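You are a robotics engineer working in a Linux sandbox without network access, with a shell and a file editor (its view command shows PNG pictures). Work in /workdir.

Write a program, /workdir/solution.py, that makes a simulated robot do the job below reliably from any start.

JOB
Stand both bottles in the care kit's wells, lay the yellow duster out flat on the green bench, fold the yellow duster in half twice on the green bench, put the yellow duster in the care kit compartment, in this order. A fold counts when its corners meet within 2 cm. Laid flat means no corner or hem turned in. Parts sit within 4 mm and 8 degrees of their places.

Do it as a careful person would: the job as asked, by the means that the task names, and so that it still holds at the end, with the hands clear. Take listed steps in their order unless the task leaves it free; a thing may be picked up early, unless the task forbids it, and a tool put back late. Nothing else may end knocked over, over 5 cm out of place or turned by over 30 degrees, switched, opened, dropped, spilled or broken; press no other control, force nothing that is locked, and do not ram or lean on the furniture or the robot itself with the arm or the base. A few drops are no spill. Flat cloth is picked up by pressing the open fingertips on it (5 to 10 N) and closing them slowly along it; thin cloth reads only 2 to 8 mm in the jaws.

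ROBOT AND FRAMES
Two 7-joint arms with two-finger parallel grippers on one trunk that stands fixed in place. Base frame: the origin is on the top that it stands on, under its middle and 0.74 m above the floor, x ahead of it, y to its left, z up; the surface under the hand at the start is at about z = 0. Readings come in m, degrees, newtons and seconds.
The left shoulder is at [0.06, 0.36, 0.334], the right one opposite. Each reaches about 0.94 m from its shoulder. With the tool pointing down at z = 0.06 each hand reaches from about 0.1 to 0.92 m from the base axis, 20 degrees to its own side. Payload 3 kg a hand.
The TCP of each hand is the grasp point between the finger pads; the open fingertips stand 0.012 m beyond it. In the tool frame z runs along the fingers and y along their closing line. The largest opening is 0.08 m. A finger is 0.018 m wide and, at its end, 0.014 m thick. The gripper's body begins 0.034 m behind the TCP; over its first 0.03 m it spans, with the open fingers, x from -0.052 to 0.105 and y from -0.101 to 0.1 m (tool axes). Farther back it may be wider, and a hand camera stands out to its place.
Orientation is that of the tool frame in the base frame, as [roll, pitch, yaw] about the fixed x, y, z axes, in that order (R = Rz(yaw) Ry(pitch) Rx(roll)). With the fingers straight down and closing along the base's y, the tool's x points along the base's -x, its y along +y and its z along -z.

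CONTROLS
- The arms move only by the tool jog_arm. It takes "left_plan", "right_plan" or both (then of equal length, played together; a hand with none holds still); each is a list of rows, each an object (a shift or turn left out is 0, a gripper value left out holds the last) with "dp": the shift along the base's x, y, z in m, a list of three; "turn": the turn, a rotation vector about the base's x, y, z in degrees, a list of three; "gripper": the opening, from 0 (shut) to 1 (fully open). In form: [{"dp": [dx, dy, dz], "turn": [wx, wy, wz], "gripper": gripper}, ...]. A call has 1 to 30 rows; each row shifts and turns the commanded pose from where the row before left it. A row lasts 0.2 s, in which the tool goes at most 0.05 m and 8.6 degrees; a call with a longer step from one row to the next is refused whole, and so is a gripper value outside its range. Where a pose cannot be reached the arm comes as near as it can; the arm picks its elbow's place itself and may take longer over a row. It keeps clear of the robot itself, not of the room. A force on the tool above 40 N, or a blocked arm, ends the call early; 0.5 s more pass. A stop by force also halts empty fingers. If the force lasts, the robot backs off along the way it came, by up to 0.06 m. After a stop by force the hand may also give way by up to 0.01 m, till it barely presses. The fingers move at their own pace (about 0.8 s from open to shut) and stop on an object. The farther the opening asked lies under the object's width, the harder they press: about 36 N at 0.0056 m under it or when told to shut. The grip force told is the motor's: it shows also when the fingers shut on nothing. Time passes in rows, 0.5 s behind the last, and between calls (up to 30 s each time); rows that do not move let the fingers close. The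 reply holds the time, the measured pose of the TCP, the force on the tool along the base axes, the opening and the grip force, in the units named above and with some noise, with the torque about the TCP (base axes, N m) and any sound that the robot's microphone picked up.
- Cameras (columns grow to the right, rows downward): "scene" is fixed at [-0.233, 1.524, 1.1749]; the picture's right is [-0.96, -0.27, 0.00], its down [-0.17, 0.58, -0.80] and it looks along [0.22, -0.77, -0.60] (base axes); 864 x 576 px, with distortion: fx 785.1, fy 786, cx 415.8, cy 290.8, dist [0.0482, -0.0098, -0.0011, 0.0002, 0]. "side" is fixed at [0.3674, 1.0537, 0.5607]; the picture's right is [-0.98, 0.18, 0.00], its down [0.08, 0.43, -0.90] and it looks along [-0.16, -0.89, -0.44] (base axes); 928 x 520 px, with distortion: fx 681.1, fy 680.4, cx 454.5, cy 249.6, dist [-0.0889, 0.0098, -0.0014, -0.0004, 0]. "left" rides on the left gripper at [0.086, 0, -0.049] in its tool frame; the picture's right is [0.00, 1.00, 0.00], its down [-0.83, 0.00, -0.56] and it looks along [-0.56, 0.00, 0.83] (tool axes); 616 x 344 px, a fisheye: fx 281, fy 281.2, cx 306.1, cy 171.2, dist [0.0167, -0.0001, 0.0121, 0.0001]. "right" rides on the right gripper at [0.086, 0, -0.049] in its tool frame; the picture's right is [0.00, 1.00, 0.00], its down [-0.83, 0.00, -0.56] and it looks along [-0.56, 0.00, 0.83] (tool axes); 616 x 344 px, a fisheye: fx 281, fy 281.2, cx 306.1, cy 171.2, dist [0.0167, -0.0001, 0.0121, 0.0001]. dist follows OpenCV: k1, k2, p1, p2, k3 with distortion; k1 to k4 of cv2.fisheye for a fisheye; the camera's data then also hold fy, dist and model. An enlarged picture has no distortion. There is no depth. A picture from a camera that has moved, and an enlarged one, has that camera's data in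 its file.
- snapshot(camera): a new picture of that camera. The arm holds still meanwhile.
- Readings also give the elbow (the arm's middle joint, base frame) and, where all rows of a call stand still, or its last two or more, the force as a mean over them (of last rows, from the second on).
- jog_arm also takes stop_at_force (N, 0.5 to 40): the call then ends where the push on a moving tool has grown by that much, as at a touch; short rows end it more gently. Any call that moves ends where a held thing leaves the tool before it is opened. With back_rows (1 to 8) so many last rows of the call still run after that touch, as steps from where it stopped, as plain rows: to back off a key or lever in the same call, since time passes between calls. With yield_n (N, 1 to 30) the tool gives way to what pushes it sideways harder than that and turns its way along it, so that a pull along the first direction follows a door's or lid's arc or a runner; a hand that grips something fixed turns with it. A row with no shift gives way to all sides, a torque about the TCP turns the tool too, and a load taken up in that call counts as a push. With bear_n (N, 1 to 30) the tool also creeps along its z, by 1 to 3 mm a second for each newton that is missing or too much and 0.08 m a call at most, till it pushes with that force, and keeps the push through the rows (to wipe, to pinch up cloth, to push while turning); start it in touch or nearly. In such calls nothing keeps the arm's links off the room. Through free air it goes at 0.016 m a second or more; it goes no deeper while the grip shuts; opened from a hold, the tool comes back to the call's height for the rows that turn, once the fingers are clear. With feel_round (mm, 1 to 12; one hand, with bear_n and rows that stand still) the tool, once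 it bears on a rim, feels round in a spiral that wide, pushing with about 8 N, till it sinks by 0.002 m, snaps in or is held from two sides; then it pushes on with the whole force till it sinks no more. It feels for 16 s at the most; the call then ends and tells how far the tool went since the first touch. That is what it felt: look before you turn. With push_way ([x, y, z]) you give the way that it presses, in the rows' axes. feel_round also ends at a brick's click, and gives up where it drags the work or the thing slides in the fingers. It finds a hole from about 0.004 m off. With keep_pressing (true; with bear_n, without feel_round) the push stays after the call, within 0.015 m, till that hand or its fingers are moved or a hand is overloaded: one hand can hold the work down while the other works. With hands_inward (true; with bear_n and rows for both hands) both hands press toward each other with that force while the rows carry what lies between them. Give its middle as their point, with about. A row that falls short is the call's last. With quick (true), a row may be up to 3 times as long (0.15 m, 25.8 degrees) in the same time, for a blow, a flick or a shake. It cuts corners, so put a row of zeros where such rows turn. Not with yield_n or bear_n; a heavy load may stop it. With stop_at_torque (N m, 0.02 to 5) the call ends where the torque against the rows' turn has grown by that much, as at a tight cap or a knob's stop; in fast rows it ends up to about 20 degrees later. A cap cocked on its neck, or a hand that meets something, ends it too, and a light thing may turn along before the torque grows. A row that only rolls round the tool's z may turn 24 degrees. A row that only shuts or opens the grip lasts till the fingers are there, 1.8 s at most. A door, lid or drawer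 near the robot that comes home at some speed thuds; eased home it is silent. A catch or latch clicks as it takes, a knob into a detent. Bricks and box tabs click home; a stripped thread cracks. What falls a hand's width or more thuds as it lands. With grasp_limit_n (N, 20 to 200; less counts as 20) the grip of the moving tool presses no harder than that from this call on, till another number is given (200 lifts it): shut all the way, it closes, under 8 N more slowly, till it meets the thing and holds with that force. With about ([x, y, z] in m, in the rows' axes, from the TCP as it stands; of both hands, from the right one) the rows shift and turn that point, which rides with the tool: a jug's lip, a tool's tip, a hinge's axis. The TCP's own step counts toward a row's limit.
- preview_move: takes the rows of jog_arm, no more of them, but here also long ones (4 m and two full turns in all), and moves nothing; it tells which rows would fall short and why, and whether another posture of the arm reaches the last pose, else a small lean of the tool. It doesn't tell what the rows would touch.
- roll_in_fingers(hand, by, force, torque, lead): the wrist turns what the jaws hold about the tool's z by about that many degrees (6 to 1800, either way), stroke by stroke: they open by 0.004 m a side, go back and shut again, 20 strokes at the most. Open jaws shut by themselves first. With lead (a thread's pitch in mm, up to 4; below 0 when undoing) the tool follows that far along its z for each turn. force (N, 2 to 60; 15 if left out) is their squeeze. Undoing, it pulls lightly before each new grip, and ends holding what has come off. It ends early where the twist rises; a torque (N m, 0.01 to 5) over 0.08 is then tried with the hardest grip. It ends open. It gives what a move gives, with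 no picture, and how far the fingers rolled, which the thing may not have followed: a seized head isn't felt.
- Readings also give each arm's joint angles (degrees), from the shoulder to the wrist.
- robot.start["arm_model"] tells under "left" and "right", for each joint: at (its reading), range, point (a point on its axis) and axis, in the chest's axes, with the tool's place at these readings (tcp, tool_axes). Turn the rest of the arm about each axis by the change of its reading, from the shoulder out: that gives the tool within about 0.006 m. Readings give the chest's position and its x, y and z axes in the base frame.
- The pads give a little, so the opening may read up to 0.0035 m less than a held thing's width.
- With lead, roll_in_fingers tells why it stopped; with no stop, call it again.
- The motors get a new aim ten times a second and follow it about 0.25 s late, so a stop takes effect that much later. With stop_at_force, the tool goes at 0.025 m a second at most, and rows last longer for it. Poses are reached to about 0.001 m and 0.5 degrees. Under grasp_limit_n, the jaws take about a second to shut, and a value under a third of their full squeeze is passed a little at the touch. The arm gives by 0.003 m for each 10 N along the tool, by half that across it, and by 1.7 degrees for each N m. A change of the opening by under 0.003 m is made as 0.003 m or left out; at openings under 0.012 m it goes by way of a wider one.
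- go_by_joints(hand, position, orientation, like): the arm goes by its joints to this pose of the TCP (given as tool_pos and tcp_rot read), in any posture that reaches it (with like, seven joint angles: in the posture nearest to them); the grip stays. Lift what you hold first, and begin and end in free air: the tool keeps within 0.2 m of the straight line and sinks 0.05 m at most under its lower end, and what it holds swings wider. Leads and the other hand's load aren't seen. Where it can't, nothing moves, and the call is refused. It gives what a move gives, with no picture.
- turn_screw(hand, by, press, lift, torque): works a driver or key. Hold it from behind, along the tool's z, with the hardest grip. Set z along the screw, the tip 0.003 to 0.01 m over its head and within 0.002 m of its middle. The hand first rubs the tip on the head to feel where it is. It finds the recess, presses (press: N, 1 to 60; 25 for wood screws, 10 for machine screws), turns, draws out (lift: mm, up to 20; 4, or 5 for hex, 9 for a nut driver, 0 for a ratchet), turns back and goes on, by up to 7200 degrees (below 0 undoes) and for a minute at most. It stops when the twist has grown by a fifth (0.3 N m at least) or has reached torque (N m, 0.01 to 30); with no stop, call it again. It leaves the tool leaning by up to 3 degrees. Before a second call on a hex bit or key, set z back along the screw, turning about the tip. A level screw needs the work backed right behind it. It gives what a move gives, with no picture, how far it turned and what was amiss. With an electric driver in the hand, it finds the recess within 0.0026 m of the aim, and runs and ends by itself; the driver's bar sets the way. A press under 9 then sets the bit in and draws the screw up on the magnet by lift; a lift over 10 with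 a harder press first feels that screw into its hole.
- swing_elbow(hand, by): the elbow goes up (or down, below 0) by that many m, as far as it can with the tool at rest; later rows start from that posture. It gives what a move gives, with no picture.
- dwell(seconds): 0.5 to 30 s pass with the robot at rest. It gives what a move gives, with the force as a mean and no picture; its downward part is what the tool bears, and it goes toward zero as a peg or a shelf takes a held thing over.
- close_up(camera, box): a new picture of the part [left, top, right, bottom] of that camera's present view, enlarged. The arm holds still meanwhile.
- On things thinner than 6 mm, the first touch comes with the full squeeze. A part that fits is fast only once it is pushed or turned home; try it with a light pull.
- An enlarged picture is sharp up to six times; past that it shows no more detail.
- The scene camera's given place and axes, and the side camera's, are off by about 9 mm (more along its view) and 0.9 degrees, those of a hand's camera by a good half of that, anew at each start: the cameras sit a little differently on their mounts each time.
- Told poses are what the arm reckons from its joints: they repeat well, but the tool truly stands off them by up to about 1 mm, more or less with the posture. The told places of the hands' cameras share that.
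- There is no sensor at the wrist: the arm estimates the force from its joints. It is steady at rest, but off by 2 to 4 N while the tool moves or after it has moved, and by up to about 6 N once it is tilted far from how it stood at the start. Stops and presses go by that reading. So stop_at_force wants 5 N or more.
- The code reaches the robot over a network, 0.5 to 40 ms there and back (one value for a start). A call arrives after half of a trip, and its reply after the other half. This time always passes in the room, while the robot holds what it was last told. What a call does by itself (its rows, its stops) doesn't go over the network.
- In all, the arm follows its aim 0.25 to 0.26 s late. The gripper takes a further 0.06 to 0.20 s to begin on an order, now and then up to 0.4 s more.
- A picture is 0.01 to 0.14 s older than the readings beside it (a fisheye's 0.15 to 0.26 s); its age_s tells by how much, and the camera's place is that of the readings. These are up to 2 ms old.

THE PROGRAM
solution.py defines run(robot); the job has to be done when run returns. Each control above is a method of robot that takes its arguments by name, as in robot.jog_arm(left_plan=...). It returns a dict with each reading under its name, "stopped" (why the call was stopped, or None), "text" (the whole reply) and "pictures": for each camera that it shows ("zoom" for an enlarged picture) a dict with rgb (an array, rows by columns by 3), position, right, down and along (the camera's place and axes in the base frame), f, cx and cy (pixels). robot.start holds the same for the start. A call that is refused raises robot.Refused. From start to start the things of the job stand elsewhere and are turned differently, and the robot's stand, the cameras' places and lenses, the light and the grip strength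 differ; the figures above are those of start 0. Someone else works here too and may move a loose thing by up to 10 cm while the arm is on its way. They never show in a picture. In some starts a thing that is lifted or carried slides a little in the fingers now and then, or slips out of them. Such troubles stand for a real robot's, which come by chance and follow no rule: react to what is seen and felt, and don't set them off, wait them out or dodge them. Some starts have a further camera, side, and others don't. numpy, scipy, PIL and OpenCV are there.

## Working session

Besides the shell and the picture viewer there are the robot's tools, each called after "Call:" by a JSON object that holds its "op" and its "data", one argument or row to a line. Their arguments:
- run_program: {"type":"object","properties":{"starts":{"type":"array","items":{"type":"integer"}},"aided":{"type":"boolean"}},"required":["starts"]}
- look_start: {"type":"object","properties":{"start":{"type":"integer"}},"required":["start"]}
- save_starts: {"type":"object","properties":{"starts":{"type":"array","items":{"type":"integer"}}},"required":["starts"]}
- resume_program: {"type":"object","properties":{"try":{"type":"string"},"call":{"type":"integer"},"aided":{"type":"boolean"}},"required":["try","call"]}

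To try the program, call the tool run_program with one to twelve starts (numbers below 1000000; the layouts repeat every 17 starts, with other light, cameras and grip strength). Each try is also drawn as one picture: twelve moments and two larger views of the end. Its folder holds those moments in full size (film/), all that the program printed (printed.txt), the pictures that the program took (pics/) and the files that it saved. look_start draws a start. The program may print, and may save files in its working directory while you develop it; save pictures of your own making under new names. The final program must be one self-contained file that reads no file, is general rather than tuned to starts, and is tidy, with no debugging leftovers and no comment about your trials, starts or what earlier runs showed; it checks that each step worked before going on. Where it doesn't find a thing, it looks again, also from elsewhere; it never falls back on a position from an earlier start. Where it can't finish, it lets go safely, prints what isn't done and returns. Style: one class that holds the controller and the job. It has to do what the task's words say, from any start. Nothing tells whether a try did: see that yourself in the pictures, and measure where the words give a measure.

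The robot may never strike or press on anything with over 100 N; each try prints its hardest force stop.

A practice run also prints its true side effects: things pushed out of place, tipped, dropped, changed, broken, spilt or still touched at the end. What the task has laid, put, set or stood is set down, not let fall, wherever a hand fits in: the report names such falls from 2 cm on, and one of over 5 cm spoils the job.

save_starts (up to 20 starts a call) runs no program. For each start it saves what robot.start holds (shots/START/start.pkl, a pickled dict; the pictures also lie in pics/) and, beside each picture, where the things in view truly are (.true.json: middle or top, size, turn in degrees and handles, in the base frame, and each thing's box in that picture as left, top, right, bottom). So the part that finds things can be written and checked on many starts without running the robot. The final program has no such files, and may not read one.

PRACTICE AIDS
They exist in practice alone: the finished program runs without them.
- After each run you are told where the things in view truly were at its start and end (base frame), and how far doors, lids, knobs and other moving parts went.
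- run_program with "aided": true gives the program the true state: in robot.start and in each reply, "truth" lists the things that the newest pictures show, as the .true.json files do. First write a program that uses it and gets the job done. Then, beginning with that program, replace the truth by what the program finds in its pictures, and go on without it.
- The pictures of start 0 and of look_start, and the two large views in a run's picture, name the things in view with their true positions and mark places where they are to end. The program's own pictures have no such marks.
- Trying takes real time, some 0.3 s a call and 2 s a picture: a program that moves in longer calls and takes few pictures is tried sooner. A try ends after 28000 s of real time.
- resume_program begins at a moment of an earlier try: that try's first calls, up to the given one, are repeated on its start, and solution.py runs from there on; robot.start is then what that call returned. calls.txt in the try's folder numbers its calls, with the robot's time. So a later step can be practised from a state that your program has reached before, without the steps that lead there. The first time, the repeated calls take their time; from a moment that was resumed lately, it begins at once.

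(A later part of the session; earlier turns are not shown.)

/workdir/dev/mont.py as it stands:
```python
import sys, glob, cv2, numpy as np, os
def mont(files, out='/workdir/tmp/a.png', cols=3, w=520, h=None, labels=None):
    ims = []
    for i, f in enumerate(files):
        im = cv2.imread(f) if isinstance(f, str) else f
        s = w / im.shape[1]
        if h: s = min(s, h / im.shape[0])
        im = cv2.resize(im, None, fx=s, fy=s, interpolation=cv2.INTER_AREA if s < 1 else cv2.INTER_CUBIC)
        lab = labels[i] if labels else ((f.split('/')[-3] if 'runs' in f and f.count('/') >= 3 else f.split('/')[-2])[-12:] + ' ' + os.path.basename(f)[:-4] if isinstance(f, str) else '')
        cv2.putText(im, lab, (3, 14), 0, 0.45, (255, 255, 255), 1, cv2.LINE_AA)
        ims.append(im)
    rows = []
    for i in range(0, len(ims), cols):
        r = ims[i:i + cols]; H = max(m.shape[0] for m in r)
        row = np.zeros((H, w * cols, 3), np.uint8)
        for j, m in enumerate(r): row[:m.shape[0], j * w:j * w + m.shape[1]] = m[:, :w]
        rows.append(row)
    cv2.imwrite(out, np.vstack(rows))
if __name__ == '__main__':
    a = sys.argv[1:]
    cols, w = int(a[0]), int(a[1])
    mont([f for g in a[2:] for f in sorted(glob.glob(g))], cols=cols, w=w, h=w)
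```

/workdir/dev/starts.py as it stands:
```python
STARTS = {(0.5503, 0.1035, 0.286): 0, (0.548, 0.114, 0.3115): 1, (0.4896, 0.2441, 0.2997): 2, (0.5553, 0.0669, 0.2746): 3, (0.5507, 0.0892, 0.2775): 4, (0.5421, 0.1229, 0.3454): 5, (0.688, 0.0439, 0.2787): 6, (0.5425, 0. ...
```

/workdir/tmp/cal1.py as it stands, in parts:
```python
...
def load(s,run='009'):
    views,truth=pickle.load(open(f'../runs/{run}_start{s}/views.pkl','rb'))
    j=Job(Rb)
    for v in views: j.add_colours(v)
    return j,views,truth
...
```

```bash
cd /workdir; cat src/70_fold* src/80_stow*; cat dev/e_all.py dev/build.sh
```

```text
    # ------------------------------------------------------------------ folding the duster

    @staticmethod
    def page_turn(starts, ends, asides):
        """The legs on which both hands pinch a strip's end, their wrists leaning apart, and turn it over.

        The corners at both ends, and how far beside the long edges the hands stay, are given for left and right.
        """
        legs = [{} for _ in range(7)]
        for hand, start, end, aside in zip(HANDS, starts, ends, asides):
            forward, grip = unit(end - start), PINCH_INSET + WIDE_PINCH
            origin, way = start + SIDE[hand] * aside * across(forward), np.linalg.norm(end - start) - grip - FLAP_SHORT
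            for leg, (ahead, z, tip) in zip(legs, (
                    (-WIDE_PINCH / 2, 0.014, 0), (0.002, 0.05, 0), (0.2 * way, 0.09, 0), (0.54 * way, 0.11, 15),
                    (0.81 * way, 0.085, 22), (way - 0.004, 0.055, 25), (way, 0.045, 25))):
                leg[hand] = tipped(pose_of(origin + (grip + ahead) * forward, z, bearing(-forward) - 90 * SIDE[hand], -18,
                                           opening=WIDE_PINCH), forward, -tip)
        return legs

    def strip_place(self, side):
        """Where the duster, folded once and lying along x, leaves the arms room for the second fold."""
        middles = grid(np.arange(0.34, 0.44, 0.01), np.arange(-0.02, 0.2, 0.01))
        corners = np.array([[1, 0.5], [1, -0.5]]) * side / 2
        legs = self.page_turn(corners, corners * [-1, 1], (0.02, 0.02))
        lack = sum(np.maximum(0.012 - self.margins(hand, changed(np.tile(leg[hand], (len(middles), 1)), middles + leg[hand][:2])), 0)
                   for leg in legs[::3] for hand in HANDS)
        lack += np.maximum(0.06 - self.ground_room(middles[:, None] + grid(*[np.linspace(-1, 1, 9)] * 2) * corners[0]).min(axis=1), 0)
        return middles[np.argmin(np.linalg.norm(middles - (0.41, 0.03), axis=1) + 10 * lack)]

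    def fold_once(self, duster):
        """Lifts the duster along its middle, so that its halves hang side by side, and trails them down as one.

        Returns the direction from the open edge to the crease.
        """
        side = duster['size'].mean()
        middle, length, ground = self.strip_place(side), (side - PINCH) / 2, 2 * LAYER
        travel = 1.25 * length + 0.05
        stops = [(travel, length + 0.05), (travel, length + 0.02 + ground), (travel - 0.04, length - 0.01 + ground),
                 (0.42 * travel, length / 2 + ground), (0.025, ground + 0.012), (0, ground + 0.004)]
        ways, courses = [], []
        for turns, angle in itertools.product(range(4), (90, 270)):
            corners, forward = np.roll(duster['quad'], turns, axis=0), heading(angle)
            ends = np.array([corners[:2].mean(axis=0), corners[2:].mean(axis=0)])
            ahead = -across(unit(ends[1] - ends[0]))
            turn, points = wrapped(angle - bearing(ahead)), ends + 0.018 * unit(ends[::-1] - ends) - 0.002 * ahead
            if abs(turn) < 120:
                path = self.path_to(middle + forward * (side / 4 - PINCH / 2), forward, stops)
                near_kit = np.maximum(0.04 - self.off_kit(path[0][:2] + np.outer(np.linspace(-side, side, 9) / 2, [1, 0])), 0)
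                poses = [pose_of(point, 0.014, bearing(ahead) - 90, opening=PINCH) for point in points]
                ways.append((abs(turn) / 60 + 100 * near_kit.max(),
                             self.carry_tracks(poses, turn, path, np.linalg.norm(points[0] - points[1])), [0, 0]))
                courses.append(forward)
        cost, index, legs = self.plan_tracks(ways)
        forward = courses[index]
        self.note('fold1', legs[0], cost)
        log('RES fold1', middle, forward)
        if (self.travel(legs[1]) and self.pinch(legs[0], 0.016)
                and self.move(*shut(legs[1:3]), step=0.012) and self.move(*shut(legs[3:5]), step=0.025)):
            self.duster_place = middle
            legs = self.stretched(shut(legs[5:]), np.linalg.norm(self.aim[LEFT][:2] - self.aim[RIGHT][:2]) + 0.02)
            if self.move(*legs[:2], {'rows': 2}, *legs[2:], {'rows': 1}, step=0.02):
                opened = [{hand: changed(pose, pose[:2] + forward * ahead, pose[2] + rise, opening=opening)
                           for hand, pose in legs[-1].items()} for ahead, rise, opening in (
                    (0.008, 0, 0.02), (0.018, 0, 0.04), (0.028, 0, 0.056), (0.04, 0.003, 0.056))]
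                self.move(*opened[:3], {'rows': 2}, {**opened[3], 'step': 0.01})
        self.drop_cloth()
        return forward

    def fold_again(self, strip, crease):
        """Turns the strip's far end over onto its near one. Returns the direction in which it went."""
        by_x = strip['quad'][np.argsort(-strip['quad'][:, 0])]
        starts, ends = (pair[np.argsort(-pair[:, 1])] for pair in (by_x[:2], by_x[2:]))
        forward = unit(np.sum(ends - starts, axis=0))
        legs = self.page_turn(starts, ends, [0.024 if SIDE[hand] * crease[1] > 0 else 0.019 for hand in HANDS])
        self.note('fold2', legs[0], min(self.margins(h, [l[h] for l in legs]).min() for h in HANDS) * 1000)
        if (self.travel(self.above(legs[0], 0.04)) and self.reachable(legs)
                and self.pinch(legs[0], 0.016, forward, [TWO_LAYERS] * 2, 0.002)
                and self.move({**shut(legs)[1], 'step': 0.012}, *shut(legs[2:]), step=0.025)):
            self.move(*({hand: tipped(changed(pose, pose[:2] + forward * ahead, z, opening=opening), forward, tip)
                         for hand, pose in legs[-1].items()} for ahead, z, tip, opening in (
                (0.006, 0.045, 0, 0.018), (0.014, 0.043, 5, 0.03), (0.014, 0.043, 5, 0.03), (0.006, TRAVEL_HEIGHT, 5, 0.03))))
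            self.duster_place = 0.25 * starts.mean(axis=0) + 0.75 * ends.mean(axis=0)
            open_end, crease_end = sorted(ends, key=lambda end: end @ crease)
            self.V['wipe'](self)
            for end, aside in ((open_end, 0.031), (crease_end, -0.035)):
                self.turn_out(end + aside * unit(crease_end - open_end) - (FLAP_SHORT + 0.034) * forward, forward)
        self.drop_cloth()
        return forward

    def turn_out(self, anchor, forward):
        """Flips the hem that a pinch has left turned back: one fingertip holds the cloth, the other pushes the hem."""
        openings = np.linspace(0.008, FULL_OPENING, 10)
        track = np.array([pose_of(anchor + forward * opening / 2, 0.018, bearing(forward) - 90, opening=opening)
                          for opening in openings[[0, -1]]])
        legs = self.plan_tracks([(0, [track], [0])], STEADY)[2]
        if self.travel(self.above(legs[0], 0.04)):
            (hand, pose), = self.press(legs[0], 0.018, 0.002).items()
            self.move(*({hand: tipped(changed(pose, pose[:2] + forward * (opening - openings[0]) / 2, opening=opening), forward,
                                      -np.degrees(0.0008 / (opening + 0.014)))} for opening in openings), {'rows': 2})
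            self.move({hand: changed(self.aim[hand], z=TRAVEL_HEIGHT)})

    # ------------------------------------------------------------------ putting the duster away

    def slide_way(self, packet, goal, turn):
        """The cost and the (x, y, turn) stops of a way on which the folded duster slides clear of everything."""
        start, rim = packet['middle'], packet['frame'] - packet['middle']
        rim = np.concatenate([rim, rim / 3, (rim + np.roll(rim, 1, axis=0)) / 2])
        vias = grid(*(mean + np.arange(-5, 6) * 0.04 for mean in (start + goal) / 2), [0, turn / 2, turn])
        share = np.linspace(0, 1, 7)[:, None, None]
        first, last = np.append(start, 0), np.append(goal, turn)
        stops = np.concatenate([first + (vias - first) * share[:-1], vias + (last - vias) * share])
        angles = np.radians(stops[..., 2, None, None])
        points = stops[..., None, :2] + np.cos(angles) * rim + np.sin(angles) * rim[:, ::-1] * [-1, 1]
        lack = np.maximum(0.015 - self.ground_room(points).min(axis=-1), 0)
        costs = 100 * lack.sum(axis=0) + 2 * np.linalg.norm(np.diff(stops[..., :2], axis=0), axis=-1).sum(axis=0)
        return costs.min(), stops[::2, np.argmin(costs)]

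    def plan_stroke(self, stops):
        """The legs on which one hand slides the folded duster through as many of the stops as it can."""
        for count in range(len(stops), 1, -1):
            track = np.array([pose_of(stop[:2], 0.02, stop[2], opening=0.06) for stop in stops[:count]])
            legs = self.plan_tracks([(0, [changed(track, yaw=track[:, 3] + angle)], [0]) for angle in range(0, 180, 20)], 0.1)[2]
            if self.feasible(legs):
                return legs
        raise Trouble('the folded duster cannot be slid to the kit')

    def slide(self, stops):
        """Presses open fingertips on the folded duster's middle and slides it through (x, y, turn) stops."""
        while len(stops) > 1:
            legs = self.plan_stroke(stops)
            self.note('slide', legs[0], len(legs))
            if not self.travel(self.above(legs[0], 0.045)):
                return
            (hand, pressed), = self.press(legs[0], 0.025, 0.0008).items()
            self.move(*(self.above(leg, pressed[2] - self.touch_height(pressed)) for leg in legs[1:]), step=0.02)
            self.duster_place = self.aim[hand][:2]
            self.move({hand: changed(self.aim[hand], z=TRAVEL_HEIGHT)})
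            stops = stops[len(legs) - 1:]

    def entry(self, angle):
        """For the folded duster coming from this side of the kit: where its middle waits, and where the drag ends."""
        middle, outward = COMPARTMENT_MIDDLE - [0.012 * abs(np.sin(np.radians(angle))), 0], heading(angle)
        diamond = turned(SQUARE * DUSTER / 4, angle + 45)
        diamond = np.concatenate([diamond + (np.roll(diamond, 1, axis=0) - diamond) * share for share in (0, 0.25, 0.5, 0.75)])
        back = next(back for back in np.arange(0.15, 0.4, 0.005)
                    if (np.abs(middle + back * outward + diamond) - KIT_HALF).max(axis=1).min() > 0.035)
        ahead = min(0.085, *((COMPARTMENT_HALF - 0.03) / np.maximum(np.abs(outward), 0.01)))
        return self.on_kit(middle + back * outward), self.on_kit(middle - ahead * outward)

    def drag_ways(self, tip, forward, end, cost=0.0):
        """Ways on which the jaws take the folded duster's closed corner and draw it over the kit's rim."""
        start = tip - BEAK * forward
        stops = ((start, 0.014, 0), (start + 0.015 * forward, 0.055, 0), (0.6 * start + 0.4 * end, 0.055, 1),
                 (end - 0.06 * forward, 0.055, 1), (end, 0.034, 1))
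        return [(cost + abs(twist) / 20, [np.array([
            pose_of(xy, z, bearing(forward) + twist * share, opening=0.078 if z < 0.02 else 0.03) for xy, z, share in stops])], [0])
            for twist in (0, -45, 45)]

    def plan_entry(self, packet, closed):
        """The stops of the slide, and the direction and the end of the drag, that get the duster into the kit."""
        ways, courses = [], []
        for angle, farther in itertools.product(range(60, 301, 15), (0.0, 0.1)):
            forward, (waiting, end) = -heading(angle + self.kit[2]), self.entry(angle)
            waiting = waiting - farther * forward
            cost, stops = self.slide_way(packet, waiting, wrapped(bearing(forward) - bearing(closed)))
            if cost < 30:
                cost += abs(wrapped(angle - 45, 90)) / 30 + 10 * farther
                ways += self.drag_ways(waiting + 0.113 * forward, forward, end, cost)
                courses += [(stops, forward, end)] * 3
        cost, index, legs = self.plan_tracks(ways, 0.02)
        log('RES entry', round(wrapped(bearing(-courses[index][1]) - self.kit[2])), round(cost, 1), round(ways[index][0], 1), [(h, [l[h][3:6].round().tolist() for l in legs[::2]], legs[0][h][:2]) for h in legs[0]])
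        return courses[index]

    def draw_in(self, packet, forward, end):
        """Takes the folded duster by its leading corner and draws it over the kit's rim."""
        tip = max(packet['frame'], key=lambda corner: corner @ forward)
        cost, _, legs = self.plan_tracks(self.drag_ways(tip, unit(tip - packet['middle']), end), 0.02)
        self.note('drag', legs[0], cost)
        if cost < 2 * WORST_COST and self.travel(self.above(legs[0], 0.045)) and self.pinch(legs[0], 0.012, depth=0.0):
            if self.move({**shut(legs)[1], 'step': 0.012}, *shut(legs[2:]), step=0.015):
                self.duster_place = self.on_kit(COMPARTMENT_MIDDLE)
        self.drop_cloth()

    def overhang_of(self, packet):
        """How far the folded duster's middle, and its outline, lie beyond the compartment's walls."""
        return [(np.abs(turned(points - self.on_kit(COMPARTMENT_MIDDLE), -self.kit[2])) - COMPARTMENT_HALF).max()
                for points in (packet['middle'], packet['outline'])]

    def put_away(self, packet, closed):
        """Slides the folded duster next to the kit, its closed corner first, and draws it into the compartment.

        Returns whether it lies there still folded.
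        """
        entry = None
        for _ in range(8):
            closed = unit(max(packet['frame'] - packet['middle'], key=lambda corner: corner @ closed))
            middle, outline = self.overhang_of(packet)
            log('RES overhang', round(middle, 3), round(outline, 3))
            if outline < -0.002:
                return True
            if middle < -0.03:
                turn = wrapped(self.kit[2] - bearing(packet['frame'][1] - packet['frame'][0]), 90)
                self.slide(np.linspace([*packet['middle'], 0], [*self.on_kit(COMPARTMENT_MIDDLE), turn], 3))
            elif entry and np.linalg.norm(packet['middle'] - entry[0][-1, :2]) < 0.03 and closed @ entry[1] > 0.95:
                self.draw_in(packet, *entry[1:])
            else:
                self.check_kit()
                entry = self.plan_entry(packet, closed)
                self.slide(entry[0])
                closed = entry[1]
            packet = self.see_duster()
            if not self.is_folded(packet, 2):
                break
        return False
LIMIT = 2300
def is_folded(j, d, layers):
    C = report(j, f'F{layers}')[:, :2]
    D = np.sort(np.linalg.norm(C[:, None] - C, axis=2), axis=1)
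    if layers == 1: return 0.11 < d['size'][0] < 0.2 and d['size'][1] > 0.25 and D[:, 1].max() < 0.03
    return d['size'][1] < 0.22 and D.max() < 0.035
Job.is_folded = is_folded
def wipe(j):
    v = j.picture(RIGHT, raised(j.duster_place, 0.01), 300)
    log('RES before wipe', j.robot.truth['yellow duster']['own_corners'])
Job.V = dict(wipe=wipe)

def run(robot):
    j = Job(Spy(robot))
    j.chance = np.random.default_rng(j.robot.id + 5)
    j.survey()
    for name in BOTTLES:
        try: j.stow_bottle(name)
        except Trouble as t: log('RES trouble', t)
    try:
        j.stow_duster()
        j.note('DONE')
    except TimeUp:
        pass
    j.travel({})
#!/bin/bash
# build.sh [experiment.py ...]
cd /workdir
if [ -z "$1" ]; then cat src/*.py > solution.py; else cat $(ls src/*.py | grep -v 99_) dev/starts.py dev/debug.py "$@" > solution.py; fi
python3 -c "import ast;ast.parse(open('solution.py').read())" && wc -l solution.py
```

```bash
cd /workdir; cat dev/debug.py; cat dev/lg.py dev/seq.py dev/mkstate.py tmp/off.py; ls dev; ls runs | tail -15; cat runs/065_start5/printed.txt | cut -c1-260 | grep -v "^   swing" | head -150
```

```text
# ======================= development only =======================
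import time, pickle
np.set_printoptions(precision=3, suppress=True, linewidth=220)
LOG = open('log.txt', 'w')
def log(*a):
    print(*a, file=LOG, flush=True)

class TimeUp(Exception): pass
class Spy:
    def __init__(self, robot):
        self.last = 0; self.r = robot; self.start = robot.start; self.Refused = robot.Refused
        self.t0 = time.time(); self.n = 0; self.truth = {}; self.note(robot.start)
        self.id = STARTS.get(tuple(robot.start['left_tool_pos']), -1)
    def note(self, s):
        for t in s.get('truth') or []:
            was = self.truth.get(t['name'])
            if was and any(k in t['name'] for k in ('kit', 'bottle', 'brush', ' tin')) and 'centre' in t and np.linalg.norm(np.subtract(t['centre'], was['centre'])) > 0.003:
                log('RES MOVED', t['name'], was['centre'], t['centre'], t.get('tilt'))
            self.truth[t['name']] = t
            if t['name'] == 'yellow duster' and t['own_corners'] != getattr(self, 'last', 0) and s.get('pictures'):
                self.last = t['own_corners']
                C = np.array(t['own_corners'])
                log('   truth', t['own_corners'], 'open', t['lies_open'], 'top', t['top_z'], 'sides', np.linalg.norm(C - np.roll(C, -1, 0), axis=1))
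    def __getattr__(self, name):
        f = getattr(self.r, name)
        def call(**kw):
            s = f(**kw); self.n += 1
            head = f"  #{self.n} {name} rt={time.time()-self.t0:.0f} t={s.get('clock')}"
            if name == 'jog_arm':
                extra = [l for l in s['text'].split('\n') if not l.startswith(('clock', 'left_', 'right_', 'chest', 'left joints', 'right joints', 'stop'))]
                for h in HANDS:
                    if h + '_plan' in kw:
                        head += f" | {h[0]}{len(kw[h+'_plan'])} {s[h+'_tool_pos']} F={s[h+'_wrist_force']} o={s[h+'_opening']} g={s[h+'_finger_force']}"
                if s['stopped'] or extra: head += f"\n  !! {s['stopped']} {extra} q={s['left_joint angles']} {s['right_joint angles']}"
            log(head); self.note(s)
            return s
        return call

LIMIT = 1700
def note(self, what, poses=None, cost=0):
    duster = self.duster
    if time.time() - self.robot.t0 > LIMIT and what in ('hang', 'tips', 'hem', 'corners', 'frame'): raise TimeUp
    self.count = getattr(self, 'count', 0) + 1
    v = duster['view']; mid = duster['middle']; cell = 0.001; o = mid - 0.24
    im = np.clip(top_view(v, v['rgb'], o, (480, 480), cell, 0.002), 0, 255).astype(np.uint8)[..., ::-1].copy()
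    px = lambda p: tuple(int(round(t)) for t in ((np.asarray(p)[:2] - o) / cell)[::-1])
    T = self.robot.truth.get('yellow duster')
    if T:
        for c in T['own_corners']: cv2.circle(im, px(c), 5, (0, 0, 255), 1, cv2.LINE_AA)
    for h, p in (poses or {}).items():
        u = heading(p[3] + 90) * p[6] / 2
        cv2.line(im, px(p[:2] - u), px(p[:2] + u), (255, 0, 0) if h == LEFT else (255, 0, 255), 2, cv2.LINE_AA)
    cv2.putText(im, f"{self.robot.id}.{self.count} {what} a={duster['area']:.2f} T={T['lies_open'] if T else '-'}", (3, 470), 0, 0.8, (255, 255, 255), 2, cv2.LINE_AA)
    cv2.imwrite(f'n{self.count:02d}.jpg', im)
    log('RES note', self.count, what, round(cost, 1), round(duster['area'], 3), T['lies_open'] if T else '', 'call', self.robot.n, 'rt', round(time.time() - self.robot.t0))
    keep = {k: v[k] for k in v if k not in ('red', 'blue', 'light', 'bench', 'yellow', 'smooth', 'shading')}
    pickle.dump(dict(view=keep, truth=T, kit=self.kit, bottles=self.bottles, walls=self.walls, room=None if self.room is None else self.room.astype(np.float16), err=self.camera_error, bench=self.bench_colour, aim=self.aim, call=self.robot.n), open(f'n{self.count:02d}.pkl', 'wb'))
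Job.note = note

def peek(j, tag, forward, save=True):
    if not getattr(j, 'peeking', False): return
    j.move({h: j.aim[h] for h in HANDS}, {'rows': 1})
    j.peeks = getattr(j, 'peeks', 0) + 1
    out = []
    for h in HANDS:
        p = j.measured(h)
        if p[2] > 0.299 and j.rests(h): continue
        v = j.picture(h, p[:3] - [0, 0, 0.012], 280)
        if save: cv2.imwrite(f'p{j.peeks:03d}{h[0]}_{tag}.jpg', cv2.resize(v['rgb'][..., ::-1], (480, round(480 * v['rgb'].shape[0] / v['rgb'].shape[1])), interpolation=cv2.INTER_AREA))
        C = np.array(j.robot.truth['yellow duster']['own_corners'])
        text = h[0] + f" o={j.state[h+'_opening']}"
        for k in range(4):
            d = C[k] - p[:3]
            if np.linalg.norm(d) < 0.1: text += f" c{k}({1000*d[:2]@forward:.0f},{1000*d[:2]@across(forward):.0f},{1000*d[2]+12:.0f})"
        out.append(text)
    log('RES peek', j.peeks, tag, ' | '.join(out))
Job.peek = peek

def report(j, what, variant=''):
    C = np.array(j.robot.truth['yellow duster']['own_corners'])
    D = np.linalg.norm(C[:, None] - C, axis=2) * 1000
    log('RES RESULT', what, variant, 'd01 d23 d12 d30 d02 d13', np.round([D[0, 1], D[2, 3], D[1, 2], D[3, 0], D[0, 2], D[1, 3]]), j.duster['size'], round(j.duster['fill'], 2))
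    j.note(what)
    return C

def glance(j, tag):
    if not getattr(j, 'peeking', False): return
    j.peeks = getattr(j, 'peeks', 0) + 1
    hands = [h for h in HANDS if not j.rests(h)]
    mid = np.mean([j.aim[h][:3] for h in hands], axis=0); mid[2] = mid[2] / 2 + 0.01
    for cam in ('scene',):
        if not hasattr(j, 'fixed'):
            j.fixed = j.robot.snapshot(camera=cam)['pictures'][cam]
        c = j.fixed
        p = pixels_of(dict(c, place=np.array(c['position']), axes=np.array([c['right'], c['down'], c['along']]).T), mid)
        r = 0.2 * c['f'] / np.linalg.norm(mid - c['position'])
        p = np.clip(p, r + 1, np.array(c['rgb'].shape[1::-1]) - r - 1)
        v = j.robot.close_up(camera=cam, box=[int(p[0] - r), int(p[1] - 0.75 * r), int(p[0] + r), int(p[1] + 0.75 * r)])['pictures']['zoom']
        cv2.imwrite(f'g{j.peeks:03d}_{tag}.jpg', cv2.resize(v['rgb'][..., ::-1], (480, 360), interpolation=cv2.INTER_AREA))
    log('RES glance', j.peeks, tag, j.robot.truth['yellow duster']['own_corners'], [j.state[h + '_opening'] for h in hands], [j.aim[h][:3] for h in hands])
Job.glance = glance
import sys,re,glob
pat=sys.argv[2] if len(sys.argv)>2 else 'RES|!!'
for f in sorted(glob.glob(sys.argv[1]+'/log.txt')):
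    print('===',f.split('/')[1])
    for l in open(f):
        if 'changed by as much' in l: continue
        if re.search(pat,l):
            l=l.rstrip().replace('; the commanded pose is now the measured one','').replace(' (the readings are from after the stop)','').replace('out of reach, approached as far as the arm can','OOR').replace('the force on the tool passed its limit at','F>').replace('array','').replace('stopped in ','')
            l=re.sub(r'\s+',' ',l)
            print(l[:int(sys.argv[3]) if len(sys.argv)>3 else 220])
import sys,re,glob
for f in sorted(glob.glob(sys.argv[1]+'/log.txt'),key=lambda f:int(re.search(r'start(\d+)',f)[1])):
    out=[]
    for l in open(f):
        w=l.split()
        if l.startswith('RES note'): out.append(f"{w[3][:4]}:{w[6] if w[6]!='call' else w[5]}")
        elif l.startswith('RES trouble'): 
            t='!'+' '.join(w[2:])[:40]
            if not out or out[-1]!=t: out.append(t)
        elif 'left the tool' in l: out.append('SLIP')
    print(f.split('/')[1][4:],' '.join(out)[:int(sys.argv[2]) if len(sys.argv)>2 else 420])
# mkstate.py runs/013_start13/n09.pkl -> dev/state.py
import sys,pickle,zlib,base64,numpy as np
f=sys.argv[1]; d=pickle.load(open(f,'rb')); sid=int(f.split('start')[1].split('/')[0])
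st=pickle.load(open(f'/workdir/shots/{sid}/start.pkl','rb'))
cams={h:{k:(v if k!='rgb' else v.shape) for k,v in st['pictures'][h].items()} for h in ('left','right')}
S=dict(kit=d['kit'],bottles=d['bottles'],walls=d['walls'],free=np.packbits(d['room']>0),err=d['err'],bench=d['bench'],aim=d['aim'],cams=cams,id=sid,truth=d['truth'])
b=base64.b64encode(zlib.compress(pickle.dumps(S))).decode()
open('/workdir/dev/state.py','w').write(f'''
def resumed(robot):
    import zlib, base64
    S = pickle.loads(zlib.decompress(base64.b64decode("{b}")))
    spy = Spy(robot); spy.id = S['id']
    spy.start = dict(robot.start, pictures={{h: dict(c, rgb=np.zeros(c['rgb'], np.uint8)) for h, c in S['cams'].items()}})
    spy.start['arm_model'] = {st['arm_model']!r}
    j = Job(spy)
    j.kit, j.bottles, j.walls, j.camera_error, j.bench_colour, j.aim = S['kit'], S['bottles'], S['walls'], S['err'], S['bench'], S['aim']
    j.free = np.unpackbits(S['free'])[:450 * 800].reshape(450, 800)
    j.free = cv2.morphologyEx(j.free, cv2.MORPH_CLOSE, disc(14))
    j.room = cv2.distanceTransform(j.free.astype(np.uint8), cv2.DIST_L2, 5) * MAP_CELL
    j.duster_place = np.mean(S['truth']['own_corners'], axis=0)[:2]
    return j
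''')
print('call',d['call'],len(b))
import sys,os,pickle,glob,time,numpy as np,cv2
os.chdir('/workdir/tmp'); sys.path[:0]=['/workdir','/workdir/dev']
import solution; from solution import *
from fake import Fake
from mont import mont
def loadn(f):
    d=pickle.load(open(f,'rb')); sid=int(f.split('start')[1].split('/')[0])
    st=pickle.load(open(f'/workdir/shots/{sid if sid<20 else 0}/start.pkl','rb'))
    j=Job(Spy(Fake(st))); j.trailing=None
    j.kit,j.bottles,j.walls,j.room,j.camera_error,j.bench_colour=d['kit'],d['bottles'],d['walls'],d['room'].astype(np.float32),d['err'],d['bench']
    j.robot.truth['yellow duster']=d['truth']
    v=d['view']; j.add_colours(v); v['smooth'][v['hidden'],3]=0
    m=j.cloth_mask(v,0.001); o=max(cv2.findContours(m,cv2.RETR_EXTERNAL,cv2.CHAIN_APPROX_NONE)[0],key=len); o=MAP_ORIGIN+0.001*o[:,0,::-1]
    j.duster=j.described(v,o)
    j.aim={h:j.resting(h) for h in HANDS}
    for h in HANDS:
        j.robot.r.s[h+'_tool_pos']=j.aim[h][:3].tolist(); j.robot.r.s[h+'_tcp_rot']=rotation_of(j.aim[h]).as_euler('xyz',degrees=True).tolist()
    j.raise_elbows=lambda:None; j.duster_place=j.duster['middle']
    return j,j.duster,d
base0.py
base1.py
base2.py
base3.py
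build.sh
debug.py
e_all.py
e_all_resume.py
e_bottle.py
e_flat.py
e_fold.py
e_land.py
e_pinch.py
e_put.py
e_study.py
e_study_f2.py
e_study_land.py
e_study_put.py
e_study_turn.py
e_survey.py
e_tmp.py
fake.py
lg.py
mkstate.py
mont.py
seq.py
side.py
starts.py
state.py
state_flap.py
state_flat.py
state_packet.py
state_strip.py
062_start13
063_start13
064_start13
065_start0
065_start1
065_start12
065_start15
065_start2
065_start3
065_start4
065_start5
065_start6
065_start7
065_start8
065_start9
```

```bash
cd /workdir; python3 - <<'E'
import json,glob
for t in json.load(open(glob.glob('shots/0/pics/*scene.true.json')[0])):
    print(t)
E
python3 dev/seq.py 'runs/065_start*' 700; ls runs/065_start5
```

```text
time_s
things
start0 hang:0.15 hang:0.33 hem:0.46 corn:0.64 hem:0.67 tug:0.9 tug:0.97 corn:0.99 tug:0.8 fram:0.93 tug:0.8 fold:0.97 F1:0.51 fold:0.51 F2:0.28 slid:0.28 F2:0.27 drag:0.27 F2:0.2 slid:0.2 F2:0.2 slid:0.2 F2:0.19 slid:0.19 F2:0.18 slid:0.18 F2:0.2 DONE:0.2
start1 hang:0.18 hang:0.33 hem:0.37 hem:0.35 hem:0.44 hem:0.36 hang:0.29 hang:0.21 hem:0.32 SLIP hang:0.33 hang:0.33 hang:0.33 hem:0.35 hem:0.34 hem:0.34 hang:0.44 tips:0.27 hang:0.42 hang:0.29
start2 hang:0.18 hem:0.46 hem:0.57 corn:0.83 fram:1.0 fram:0.81 fram:0.8 corn:0.99 fram:0.88 fram:0.81 hang:0.51 tips:0.31 hem:0.41 corn:0.8 fram:0.82 tug:0.83 tug:0.94 corn:0.97 tug:0.81 tug:0.95
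start3 hang:0.16 hang:0.28 hem:0.4 hem:0.38 hem:0.49 fram:0.85 tug:0.84 tug:0.89 corn:0.88 tug:0.73 tug:0.75 corn:0.76 tug:0.91 tug:0.94 corn:0.94 fram:0.84 tug:0.8 fram:0.89 fram:0.76 fram:0.83 corn:0.94 corn:0.94 tug:0.94 tug:0.96 corn:0.96 tug:0.87 fold:1.0 F1:0.52 fold:0.52 F2:0.26
start4 hang:0.17 hang:0.29 hem:0.32 hem:0.41 hem:0.5 hem:0.65 tug:0.78 corn:0.81 tug:0.86 fold:1.0 F1:0.53 fold:0.53 F2:0.25 hang:0.25 hang:0.16 hang:0.24 hem:0.38 hem:0.49 fram:0.68 hem:0.52 hem:0.53 SLIP
start5 SLIP hang:0.15 hang:0.27 hang:0.28 hem:0.34 hem:0.55 hang:0.51 hang:0.31 tips:0.28 hem:0.5 tug:0.86 tug:0.91 corn:0.92 corn:0.87 fold:1.0 F1:0.52 fold:0.52 F2:0.26 slid:0.26 F2:0.27 drag:0.27 F2:0.23 slid:0.23 F2:0.26 DONE:0.26
start6 SLIP hang:0.17 hang:0.28 hang:0.27 hem:0.3 corn:0.55 corn:0.99 tug:0.87 fold:0.99 F1:0.51 fold:0.51 F2:0.25 slid:0.25 F2:0.24 drag:0.24 F2:0.22 slid:0.22 F2:0.23 DONE:0.23
start7 hang:0.16 hang:0.28 tips:0.29 hem:0.6 tug:0.91 tug:0.98 fram:0.98 tug:0.85 fold:0.99 F1:0.53 fold:0.53 F2:0.27 hang:0.27 hang:0.23 hem:0.44 hem:0.65 tug:0.7 fram:0.89 fram:0.76 fram:0.77 corn:0.94 hang:0.23 hang:0.34 tips:0.38
start8 SLIP hang:0.18 hang:0.29 hem:0.48 hem:0.46 hem:0.49 fram:0.77 hem:0.92 fram:0.8 fram:0.83 corn:0.93 fram:0.9 tug:0.76 corn:0.85 corn:0.85 fram:0.76 fram:0.94 fram:0.97 fram:0.92 fram:0.79
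start9 hang:0.18 hem:0.36 hem:0.42 hem:0.35 tug:0.76 corn:0.94 fram:0.82 fram:0.78 corn:0.96 fram:0.95 corn:0.93 fram:0.81 fram:0.96 fram:0.84 corn:0.98 fram:0.8 corn:0.84 corn:0.97 tug:0.86 corn:1.0 corn:0.95 tug:0.85 tug:0.87
start12 hang:0.16 hang:0.27 hem:0.32 hem:0.44 hang:0.44 tips:0.34 hem:0.44 fram:0.78 corn:0.77 fram:0.84 hem:0.66 corn:0.84 fram:0.83 corn:0.99 fram:0.82 corn:0.84 corn:0.89 hem:0.86
start15 SLIP hang:0.19 hem:0.42 hang:0.41 hang:0.34 hang:0.29 hang:0.24 tips:0.32 hem:0.53 hem:0.52 tug:0.9 tug:0.95 corn:0.96 tug:0.79 tug:0.8 hang:0.87 hem:0.39 hem:0.39 hem:0.62 hem:0.59 hem:0.51 hang:0.5 hem:0.39 hang:0.43 hang:0.36
calls.txt
film
film.png
log.txt
n01.jpg
n01.pkl
n02.jpg
n02.pkl
n03.jpg
n03.pkl
n04.jpg
n04.pkl
n05.jpg
n05.pkl
n06.jpg
n06.pkl
n07.jpg
n07.pkl
n08.jpg
n08.pkl
n09.jpg
n09.pkl
n10.jpg
n10.pkl
n11.jpg
n11.pkl
n12.jpg
n12.pkl
n13.jpg
n13.pkl
n14.jpg
n14.pkl
n15.jpg
n15.pkl
n16.jpg
n16.pkl
n17.jpg
n17.pkl
n18.jpg
n18.pkl
n19.jpg
n19.pkl
n20.jpg
n20.pkl
n21.jpg
n21.pkl
n22.jpg
n22.pkl
n23.jpg
n23.pkl
n24.jpg
n24.pkl
pics
printed.txt
solution.py
```

```bash
cd /workdir; python3 dev/mont.py 7 270 'runs/065_start5/n*.jpg'
```

```text
(no output)
```

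View /workdir/tmp/a.png

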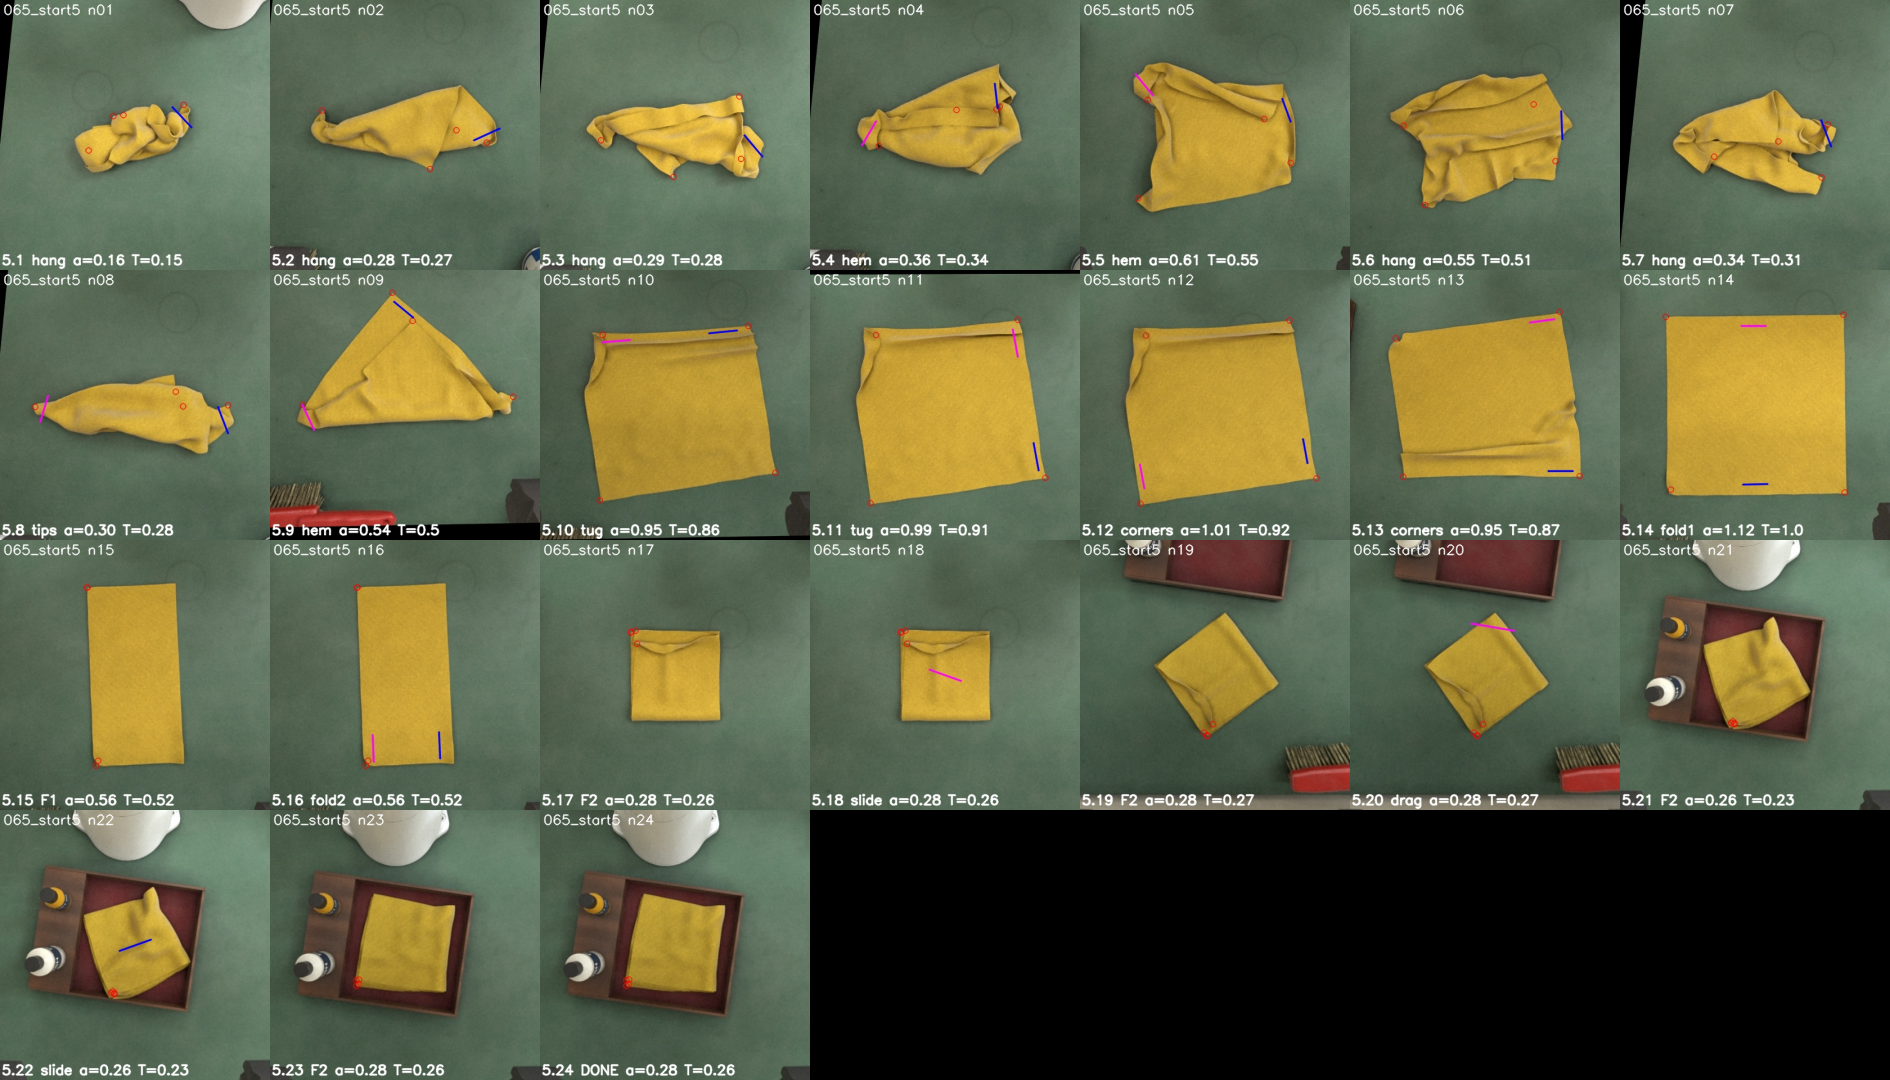

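```bash
cd /workdir; python3 - <<'E'
import json,glob
for t in json.load(open(glob.glob('shots/0/pics/*scene.true.json')[0]))['things']:
    print(t)
E
cat runs/065_start5/calls.txt | tail -3; ls runs/065_start5/film
```

```text
{'name': 'wooden care kit', 'centre': [0.361, -0.444, 0.015], 'size': [0.27, 0.21, 0.03], 'yaw': 8.0, 'tilt': 0, 'foot_top_z': [0.0, 0.03], 'box': [351, 173, 401, 220]}
{'name': 'white polish bottle', 'centre': [0.601, -0.467, 0.057], 'size': [0.04, 0.04, 0.113], 'yaw': -153.0, 'tilt': 0, 'foot_top_z': [0.0, 0.113], 'box': [323, 152, 338, 190]}
{'name': 'yellow oil bottle', 'centre': [0.651, -0.308, 0.049], 'size': [0.03, 0.03, 0.098], 'yaw': -116.0, 'tilt': 0, 'foot_top_z': [0.0, 0.098], 'box': [288, 179, 301, 212]}
{'name': 'yellow duster', 'centre': [0.328, 0.271, 0.024], 'corners': [[0.257, 0.263, 0.016], [0.348, 0.193, 0.023], [0.395, 0.231, 0.014], [0.287, 0.371, 0.001]], 'top_z': 0.067, 'own_corners': [[0.287, 0.256, 0.001], [0.364, 0.195, 0.001], [0.307, 0.247, 0.004], [0.271, 0.355, 0.001]], 'lies_open': 0.15, 'box': [303, 318, 358, 388]}
{'name': 'green bench', 'top': [0.338, -0.09, 0.0], 'size': [1.18, 0.785], 'yaw': 90.0}
{'name': 'care kit compartment', 'top': [0.33, -0.448, 0.005], 'size': [0.196, 0.2], 'yaw': 8.0}
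{'name': 'small enamel tin', 'centre': [0.675, 0.3, 0.036], 'size': [0.074, 0.074, 0.072], 'yaw': -120.0, 'tilt': 0, 'foot_top_z': [0.0, 0.072], 'box': [163, 302, 200, 345]}
{'name': 'hand brush', 'centre': [0.67, -0.11, 0.039], 'size': [0.284, 0.036, 0.078], 'yaw': -86.0, 'tilt': 0, 'foot_top_z': [0.0, 0.078], 'handles': [[0.664, -0.025, 0.063]], 'box': [235, 200, 282, 252]}
{'name': 'wood stain tin', 'centre': [0.66, 0.41, 0.059], 'size': [0.108, 0.108, 0.118], 'yaw': -80.0, 'tilt': 0, 'foot_top_z': [0.0, 0.118], 'box': [128, 310, 190, 383]}
372 737.7 s jog_arm
373 737.7 s close_up
374 739.8 s go_by_joints
00_0s.png
01_29s.png
02_68s.png
03_94s.png
04_130s.png
05_165s.png
06_234s.png
07_302s.png
08_372s.png
09_467s.png
10_651s.png
11_740s.png
```

```bash
cd /workdir; for r in runs/02[2-9]* runs/03* runs/04* runs/05[0-5]*; do echo -n "$(basename $r): "; grep -h "RES RESULT" $r/log.txt | cut -c12-170 | sed 's/d01 d23 d12 d30 d02 d13//' | tr '\n' '|' | cut -c1-420; echo; done
```

```text
022_start13: F1   [318. 315.   5.   6. 319. 314.] [0.161 0.323] 0.97|

023_start13: F2   [ 51.   7.  80. 133. 129.  83.] [0.189 0.192] 0.79|

024_start13: F2   [19. 12. 99. 87. 95. 94.] [0.17  0.175] 0.86|

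025_start13: F2   [30. 20. 38.  2. 21. 30.] [0.161 0.167] 0.94|

026_start13: 
027_start13: 
028_start13: 
029_start13: F2   [20. 17. 10.  8. 14. 20.] [0.161 0.163] 0.95|

030_start13: F2   [ 9. 22.  8. 19.  6. 27.] [0.164 0.165] 0.94|

031_start13: 
032_start13: F2   [21. 21.  6. 24. 19. 21.] [0.164 0.171] 0.88|

033_start13: F2   [128.  72.  60.   6.  76. 126.] [0.161 0.169] 0.93|

034_start13: F2   [146.  52.  92.   5.  55. 143.] [0.165 0.167] 0.92|

035_start13: F2   [21. 11.  7. 12. 22. 11.] [0.157 0.168] 0.94|

036_start13: F2   [25. 33.  6.  9. 28. 31.] [0.167 0.17 ] 0.9|

037_start13: F2   [98. 94.  5. 15. 98. 96.] [0.154 0.164] 0.77|

038_start13: F2   [ 8. 47.  4. 41.  8. 49.] [0.16  0.163] 0.95|

039_start13: F2   [38. 42.  4. 10. 38. 41.] [0.158 0.165] 0.93|

040_start13: F2   [ 4. 50.  2. 49.  3. 49.] [0.161 0.163] 0.95|

041_start13: F2   [ 6. 33.  6. 27.  8. 33.] [0.16  0.165] 0.94|

042_start13: F2   [ 4. 21.  3. 19.  5. 20.] [0.162 0.165] 0.95|

043_start13: F2   [ 3. 31.  7. 38. 10. 35.] [0.166 0.17 ] 0.91|

044_start13: F2   [ 3. 27.  8. 31.  9. 33.] [0.164 0.169] 0.93|

045_start13: F2   [29. 32.  5. 21. 26. 35.] [0.166 0.178] 0.9|

046_start13: 
047_start13: 
048_start13: 
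049_start13: 
050_start13: F2   [ 94.  38.  18. 109.  94.  25.] [0.167 0.174] 0.93|

051_start13: F2   [36. 34.  5.  5. 37. 35.] [0.144 0.162] 0.97|

052_start13: F2   [66. 60.  4.  9. 68. 59.] [0.161 0.163] 0.97|

053_start13: F2   [65. 66.  4.  6. 66. 65.] [0.159 0.163] 0.96|

054_start13: F2   [ 9.  9.  5. 10.  8.  9.] [0.164 0.166] 0.95|

055_start13: F1 [-0.019 -1.   ]  [299. 309.  56.  55. 312. 306.] [0.161 0.319] 0.97|F2 [-1.     0.002]  [301. 316.  55.  52. 315. 309.] [0.161 0.327] 0.91|PUT   [192. 162.  24.  68. 193. 168.] [0.157 0.197] 0.83|
```

```bash
cd /workdir; cat tmp/ear.py tmp/ears2.py; python3 tmp/ears2.py 'runs/065_*' | cut -c1-400
```

```text
import sys,pickle,numpy as np,cv2
sys.path.insert(0,'dev'); from mont import mont
exec(open('src/00_head.py').read()+open('src/10_math.py').read())
ims=[];labs=[]
for a in sys.argv[1:]:
    s,n,k=map(int,a.split('.'))
    d=pickle.load(open(f'runs/065_start{s}/n{n:02d}.pkl','rb')); v=d['view']; C=np.array(d['truth']['own_corners'])
    c=C[k]; o=c[:2]-0.04; cell=0.00025
    im=np.clip(top_view(v,v['rgb'],o,(320,320),cell,0.002),0,255).astype(np.uint8)[...,::-1].copy()
    cv2.circle(im,(160,160),4,(0,0,255),1)
    ims.append(im); labs.append(f'{a} z={c[2]}')
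mont(ims,cols=6,w=320,labels=labs)
import glob,re,pickle,numpy as np,sys
for r in sorted(glob.glob(sys.argv[1]),key=lambda f:(f[:8],int(f.split('start')[1]))):
    out=[]
    for f in sorted(glob.glob(r+'/n*.pkl')):
        d=pickle.load(open(f,'rb')); T=d['truth']
        if not T or T['lies_open']<0.72: continue
        C=np.array(T['own_corners']); P=C[:,:2]
        face='+' if np.cross(P[2]-P[0],P[3]-P[1])>0 else '-'
        O=np.array(T['corners'])[:,:2]
        s=''
        for k in range(4):
            gap=np.linalg.norm(O-P[k],axis=1).min()
            if C[k,2]>0.0035 or gap>0.016: s+=f' c{k}:z{C[k,2]*1000:.0f}g{gap*1000:.0f}'
        out.append(f[-6:-4]+face+s)
    print(r[5:],' | '.join(out))
065_start0 06+ c1:z1g16 c2:z15g0 | 07+ c0:z4g0 c1:z1g16 c2:z8g0 | 08+ c0:z4g0 c2:z7g0 | 09+ c1:z12g11 | 10+ c0:z5g0 c1:z12g11 | 11+ c1:z1g21 | 12+ c1:z12g0
065_start1 
065_start2 04- c1:z1g48 c2:z8g15 | 05- c2:z5g0 | 06- c1:z1g31 c2:z5g0 | 07- | 08- c1:z1g31 | 09- c0:z1g31 c1:z1g31 | 10- c1:z1g21 | 14+ c0:z6g0 c1:z1g57 | 15+ c1:z3g20 | 16+ c1:z19g10 | 17+ c1:z19g13 | 18+ c1:z19g10 | 19+ c0:z5g0 c1:z18g10 | 20+ c0:z9g0 c1:z19g10
065_start3 06+ c1:z15g0 | 07+ c3:z4g29 | 08+ c1:z15g16 c2:z4g0 c3:z6g23 | 09+ c1:z15g15 c3:z8g14 | 10+ c1:z1g20 c2:z5g0 | 11+ c1:z1g22 c2:z5g0 | 12+ c1:z1g22 c2:z5g0 | 13+ | 14+ | 15+ | 16+ c2:z4g0 | 17+ c1:z1g16 c2:z8g0 c3:z1g32 | 18+ c1:z12g11 c3:z1g16 | 19+ c2:z5g0 c3:z1g16 | 20+ c1:z1g25 c2:z4g0 | 21+ | 22+ c3:z1g16 | 23+ c0:z7g0 | 24+ c0:z7g0 | 25+ | 26+ c1:z11g0 | 27+ c1:z11g0
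065_start4 07+ c0:z4g0 c1:z19g8 c2:z11g61 | 08+ c0:z5g0 c1:z13g5 c2:z8g59 | 09+ c1:z5g0 | 10+ c1:z4g0
065_start5 10+ c3:z10g19 | 11+ c3:z3g19 | 12+ c3:z3g21 | 13+ | 14+ c0:z4g0 c3:z10g0
065_start6 06+ c1:z1g16 | 07+ c1:z4g0 | 08+ c1:z4g0
065_start7 05+ | 06+ | 07+ | 08+ | 09+ | 18- c0:z1g47 c1:z12g0 c3:z14g27 | 19- c0:z1g16 c1:z15g0 c3:z7g29 | 20- c1:z4g0 c3:z7g25 | 21- c1:z4g0 c3:z11g16
065_start8 06- c1:z13g14 | 07- c1:z1g16 | 08- c1:z1g27 c2:z1g47 | 09- c1:z10g26 | 10- | 11- c3:z2g30 | 12- c1:z1g21 | 13- c1:z1g23 | 14- c1:z1g24 | 15- c1:z1g29 c2:z7g0 c3:z3g35 | 16- c1:z1g28 | 17- c3:z1g16 | 18- c0:z1g29 c2:z5g0 c3:z1g31 | 19- c2:z6g19 c3:z1g31
065_start9 05+ | 06+ | 07+ c1:z1g18 | 08+ c1:z1g16 c2:z7g0 | 09+ c1:z1g16 | 10+ | 11+ c1:z1g16 | 12+ | 13+ | 14+ c2:z4g0 | 15+ c2:z4g0 | 16+ | 17+ c3:z9g0 | 18+ c1:z1g16 | 19+ | 20+ | 21+ c1:z1g16 | 22+ | 23+
065_start12 08+ c0:z14g58 c1:z2g49 | 09+ c1:z4g0 c3:z4g15 | 10+ c1:z5g0 c2:z4g0 c3:z1g16 | 12+ c1:z5g0 c2:z5g0 c3:z1g16 | 13+ c1:z4g0 c2:z6g0 | 14+ c1:z4g0 c2:z4g0 | 15+ | 16+ c2:z4g0 | 17+ c2:z8g0 | 18+
065_start15 10+ c0:z18g0 c3:z6g0 | 11+ c0:z10g0 c3:z6g0 | 12+ c3:z6g0 | 13+ c3:z5g0 | 14+ c3:z6g0 | 15+ c0:z4g0 c3:z6g0/workdir/tmp/ears2.py:8: DeprecationWarning: Arrays of 2-dimensional vectors are deprecated. Use arrays of 3-dimensional vectors instead. (deprecated in NumPy 2.0)
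  face='+' if np.cross(P[2]-P[0],P[3]-P[1])>0 else '-'
```

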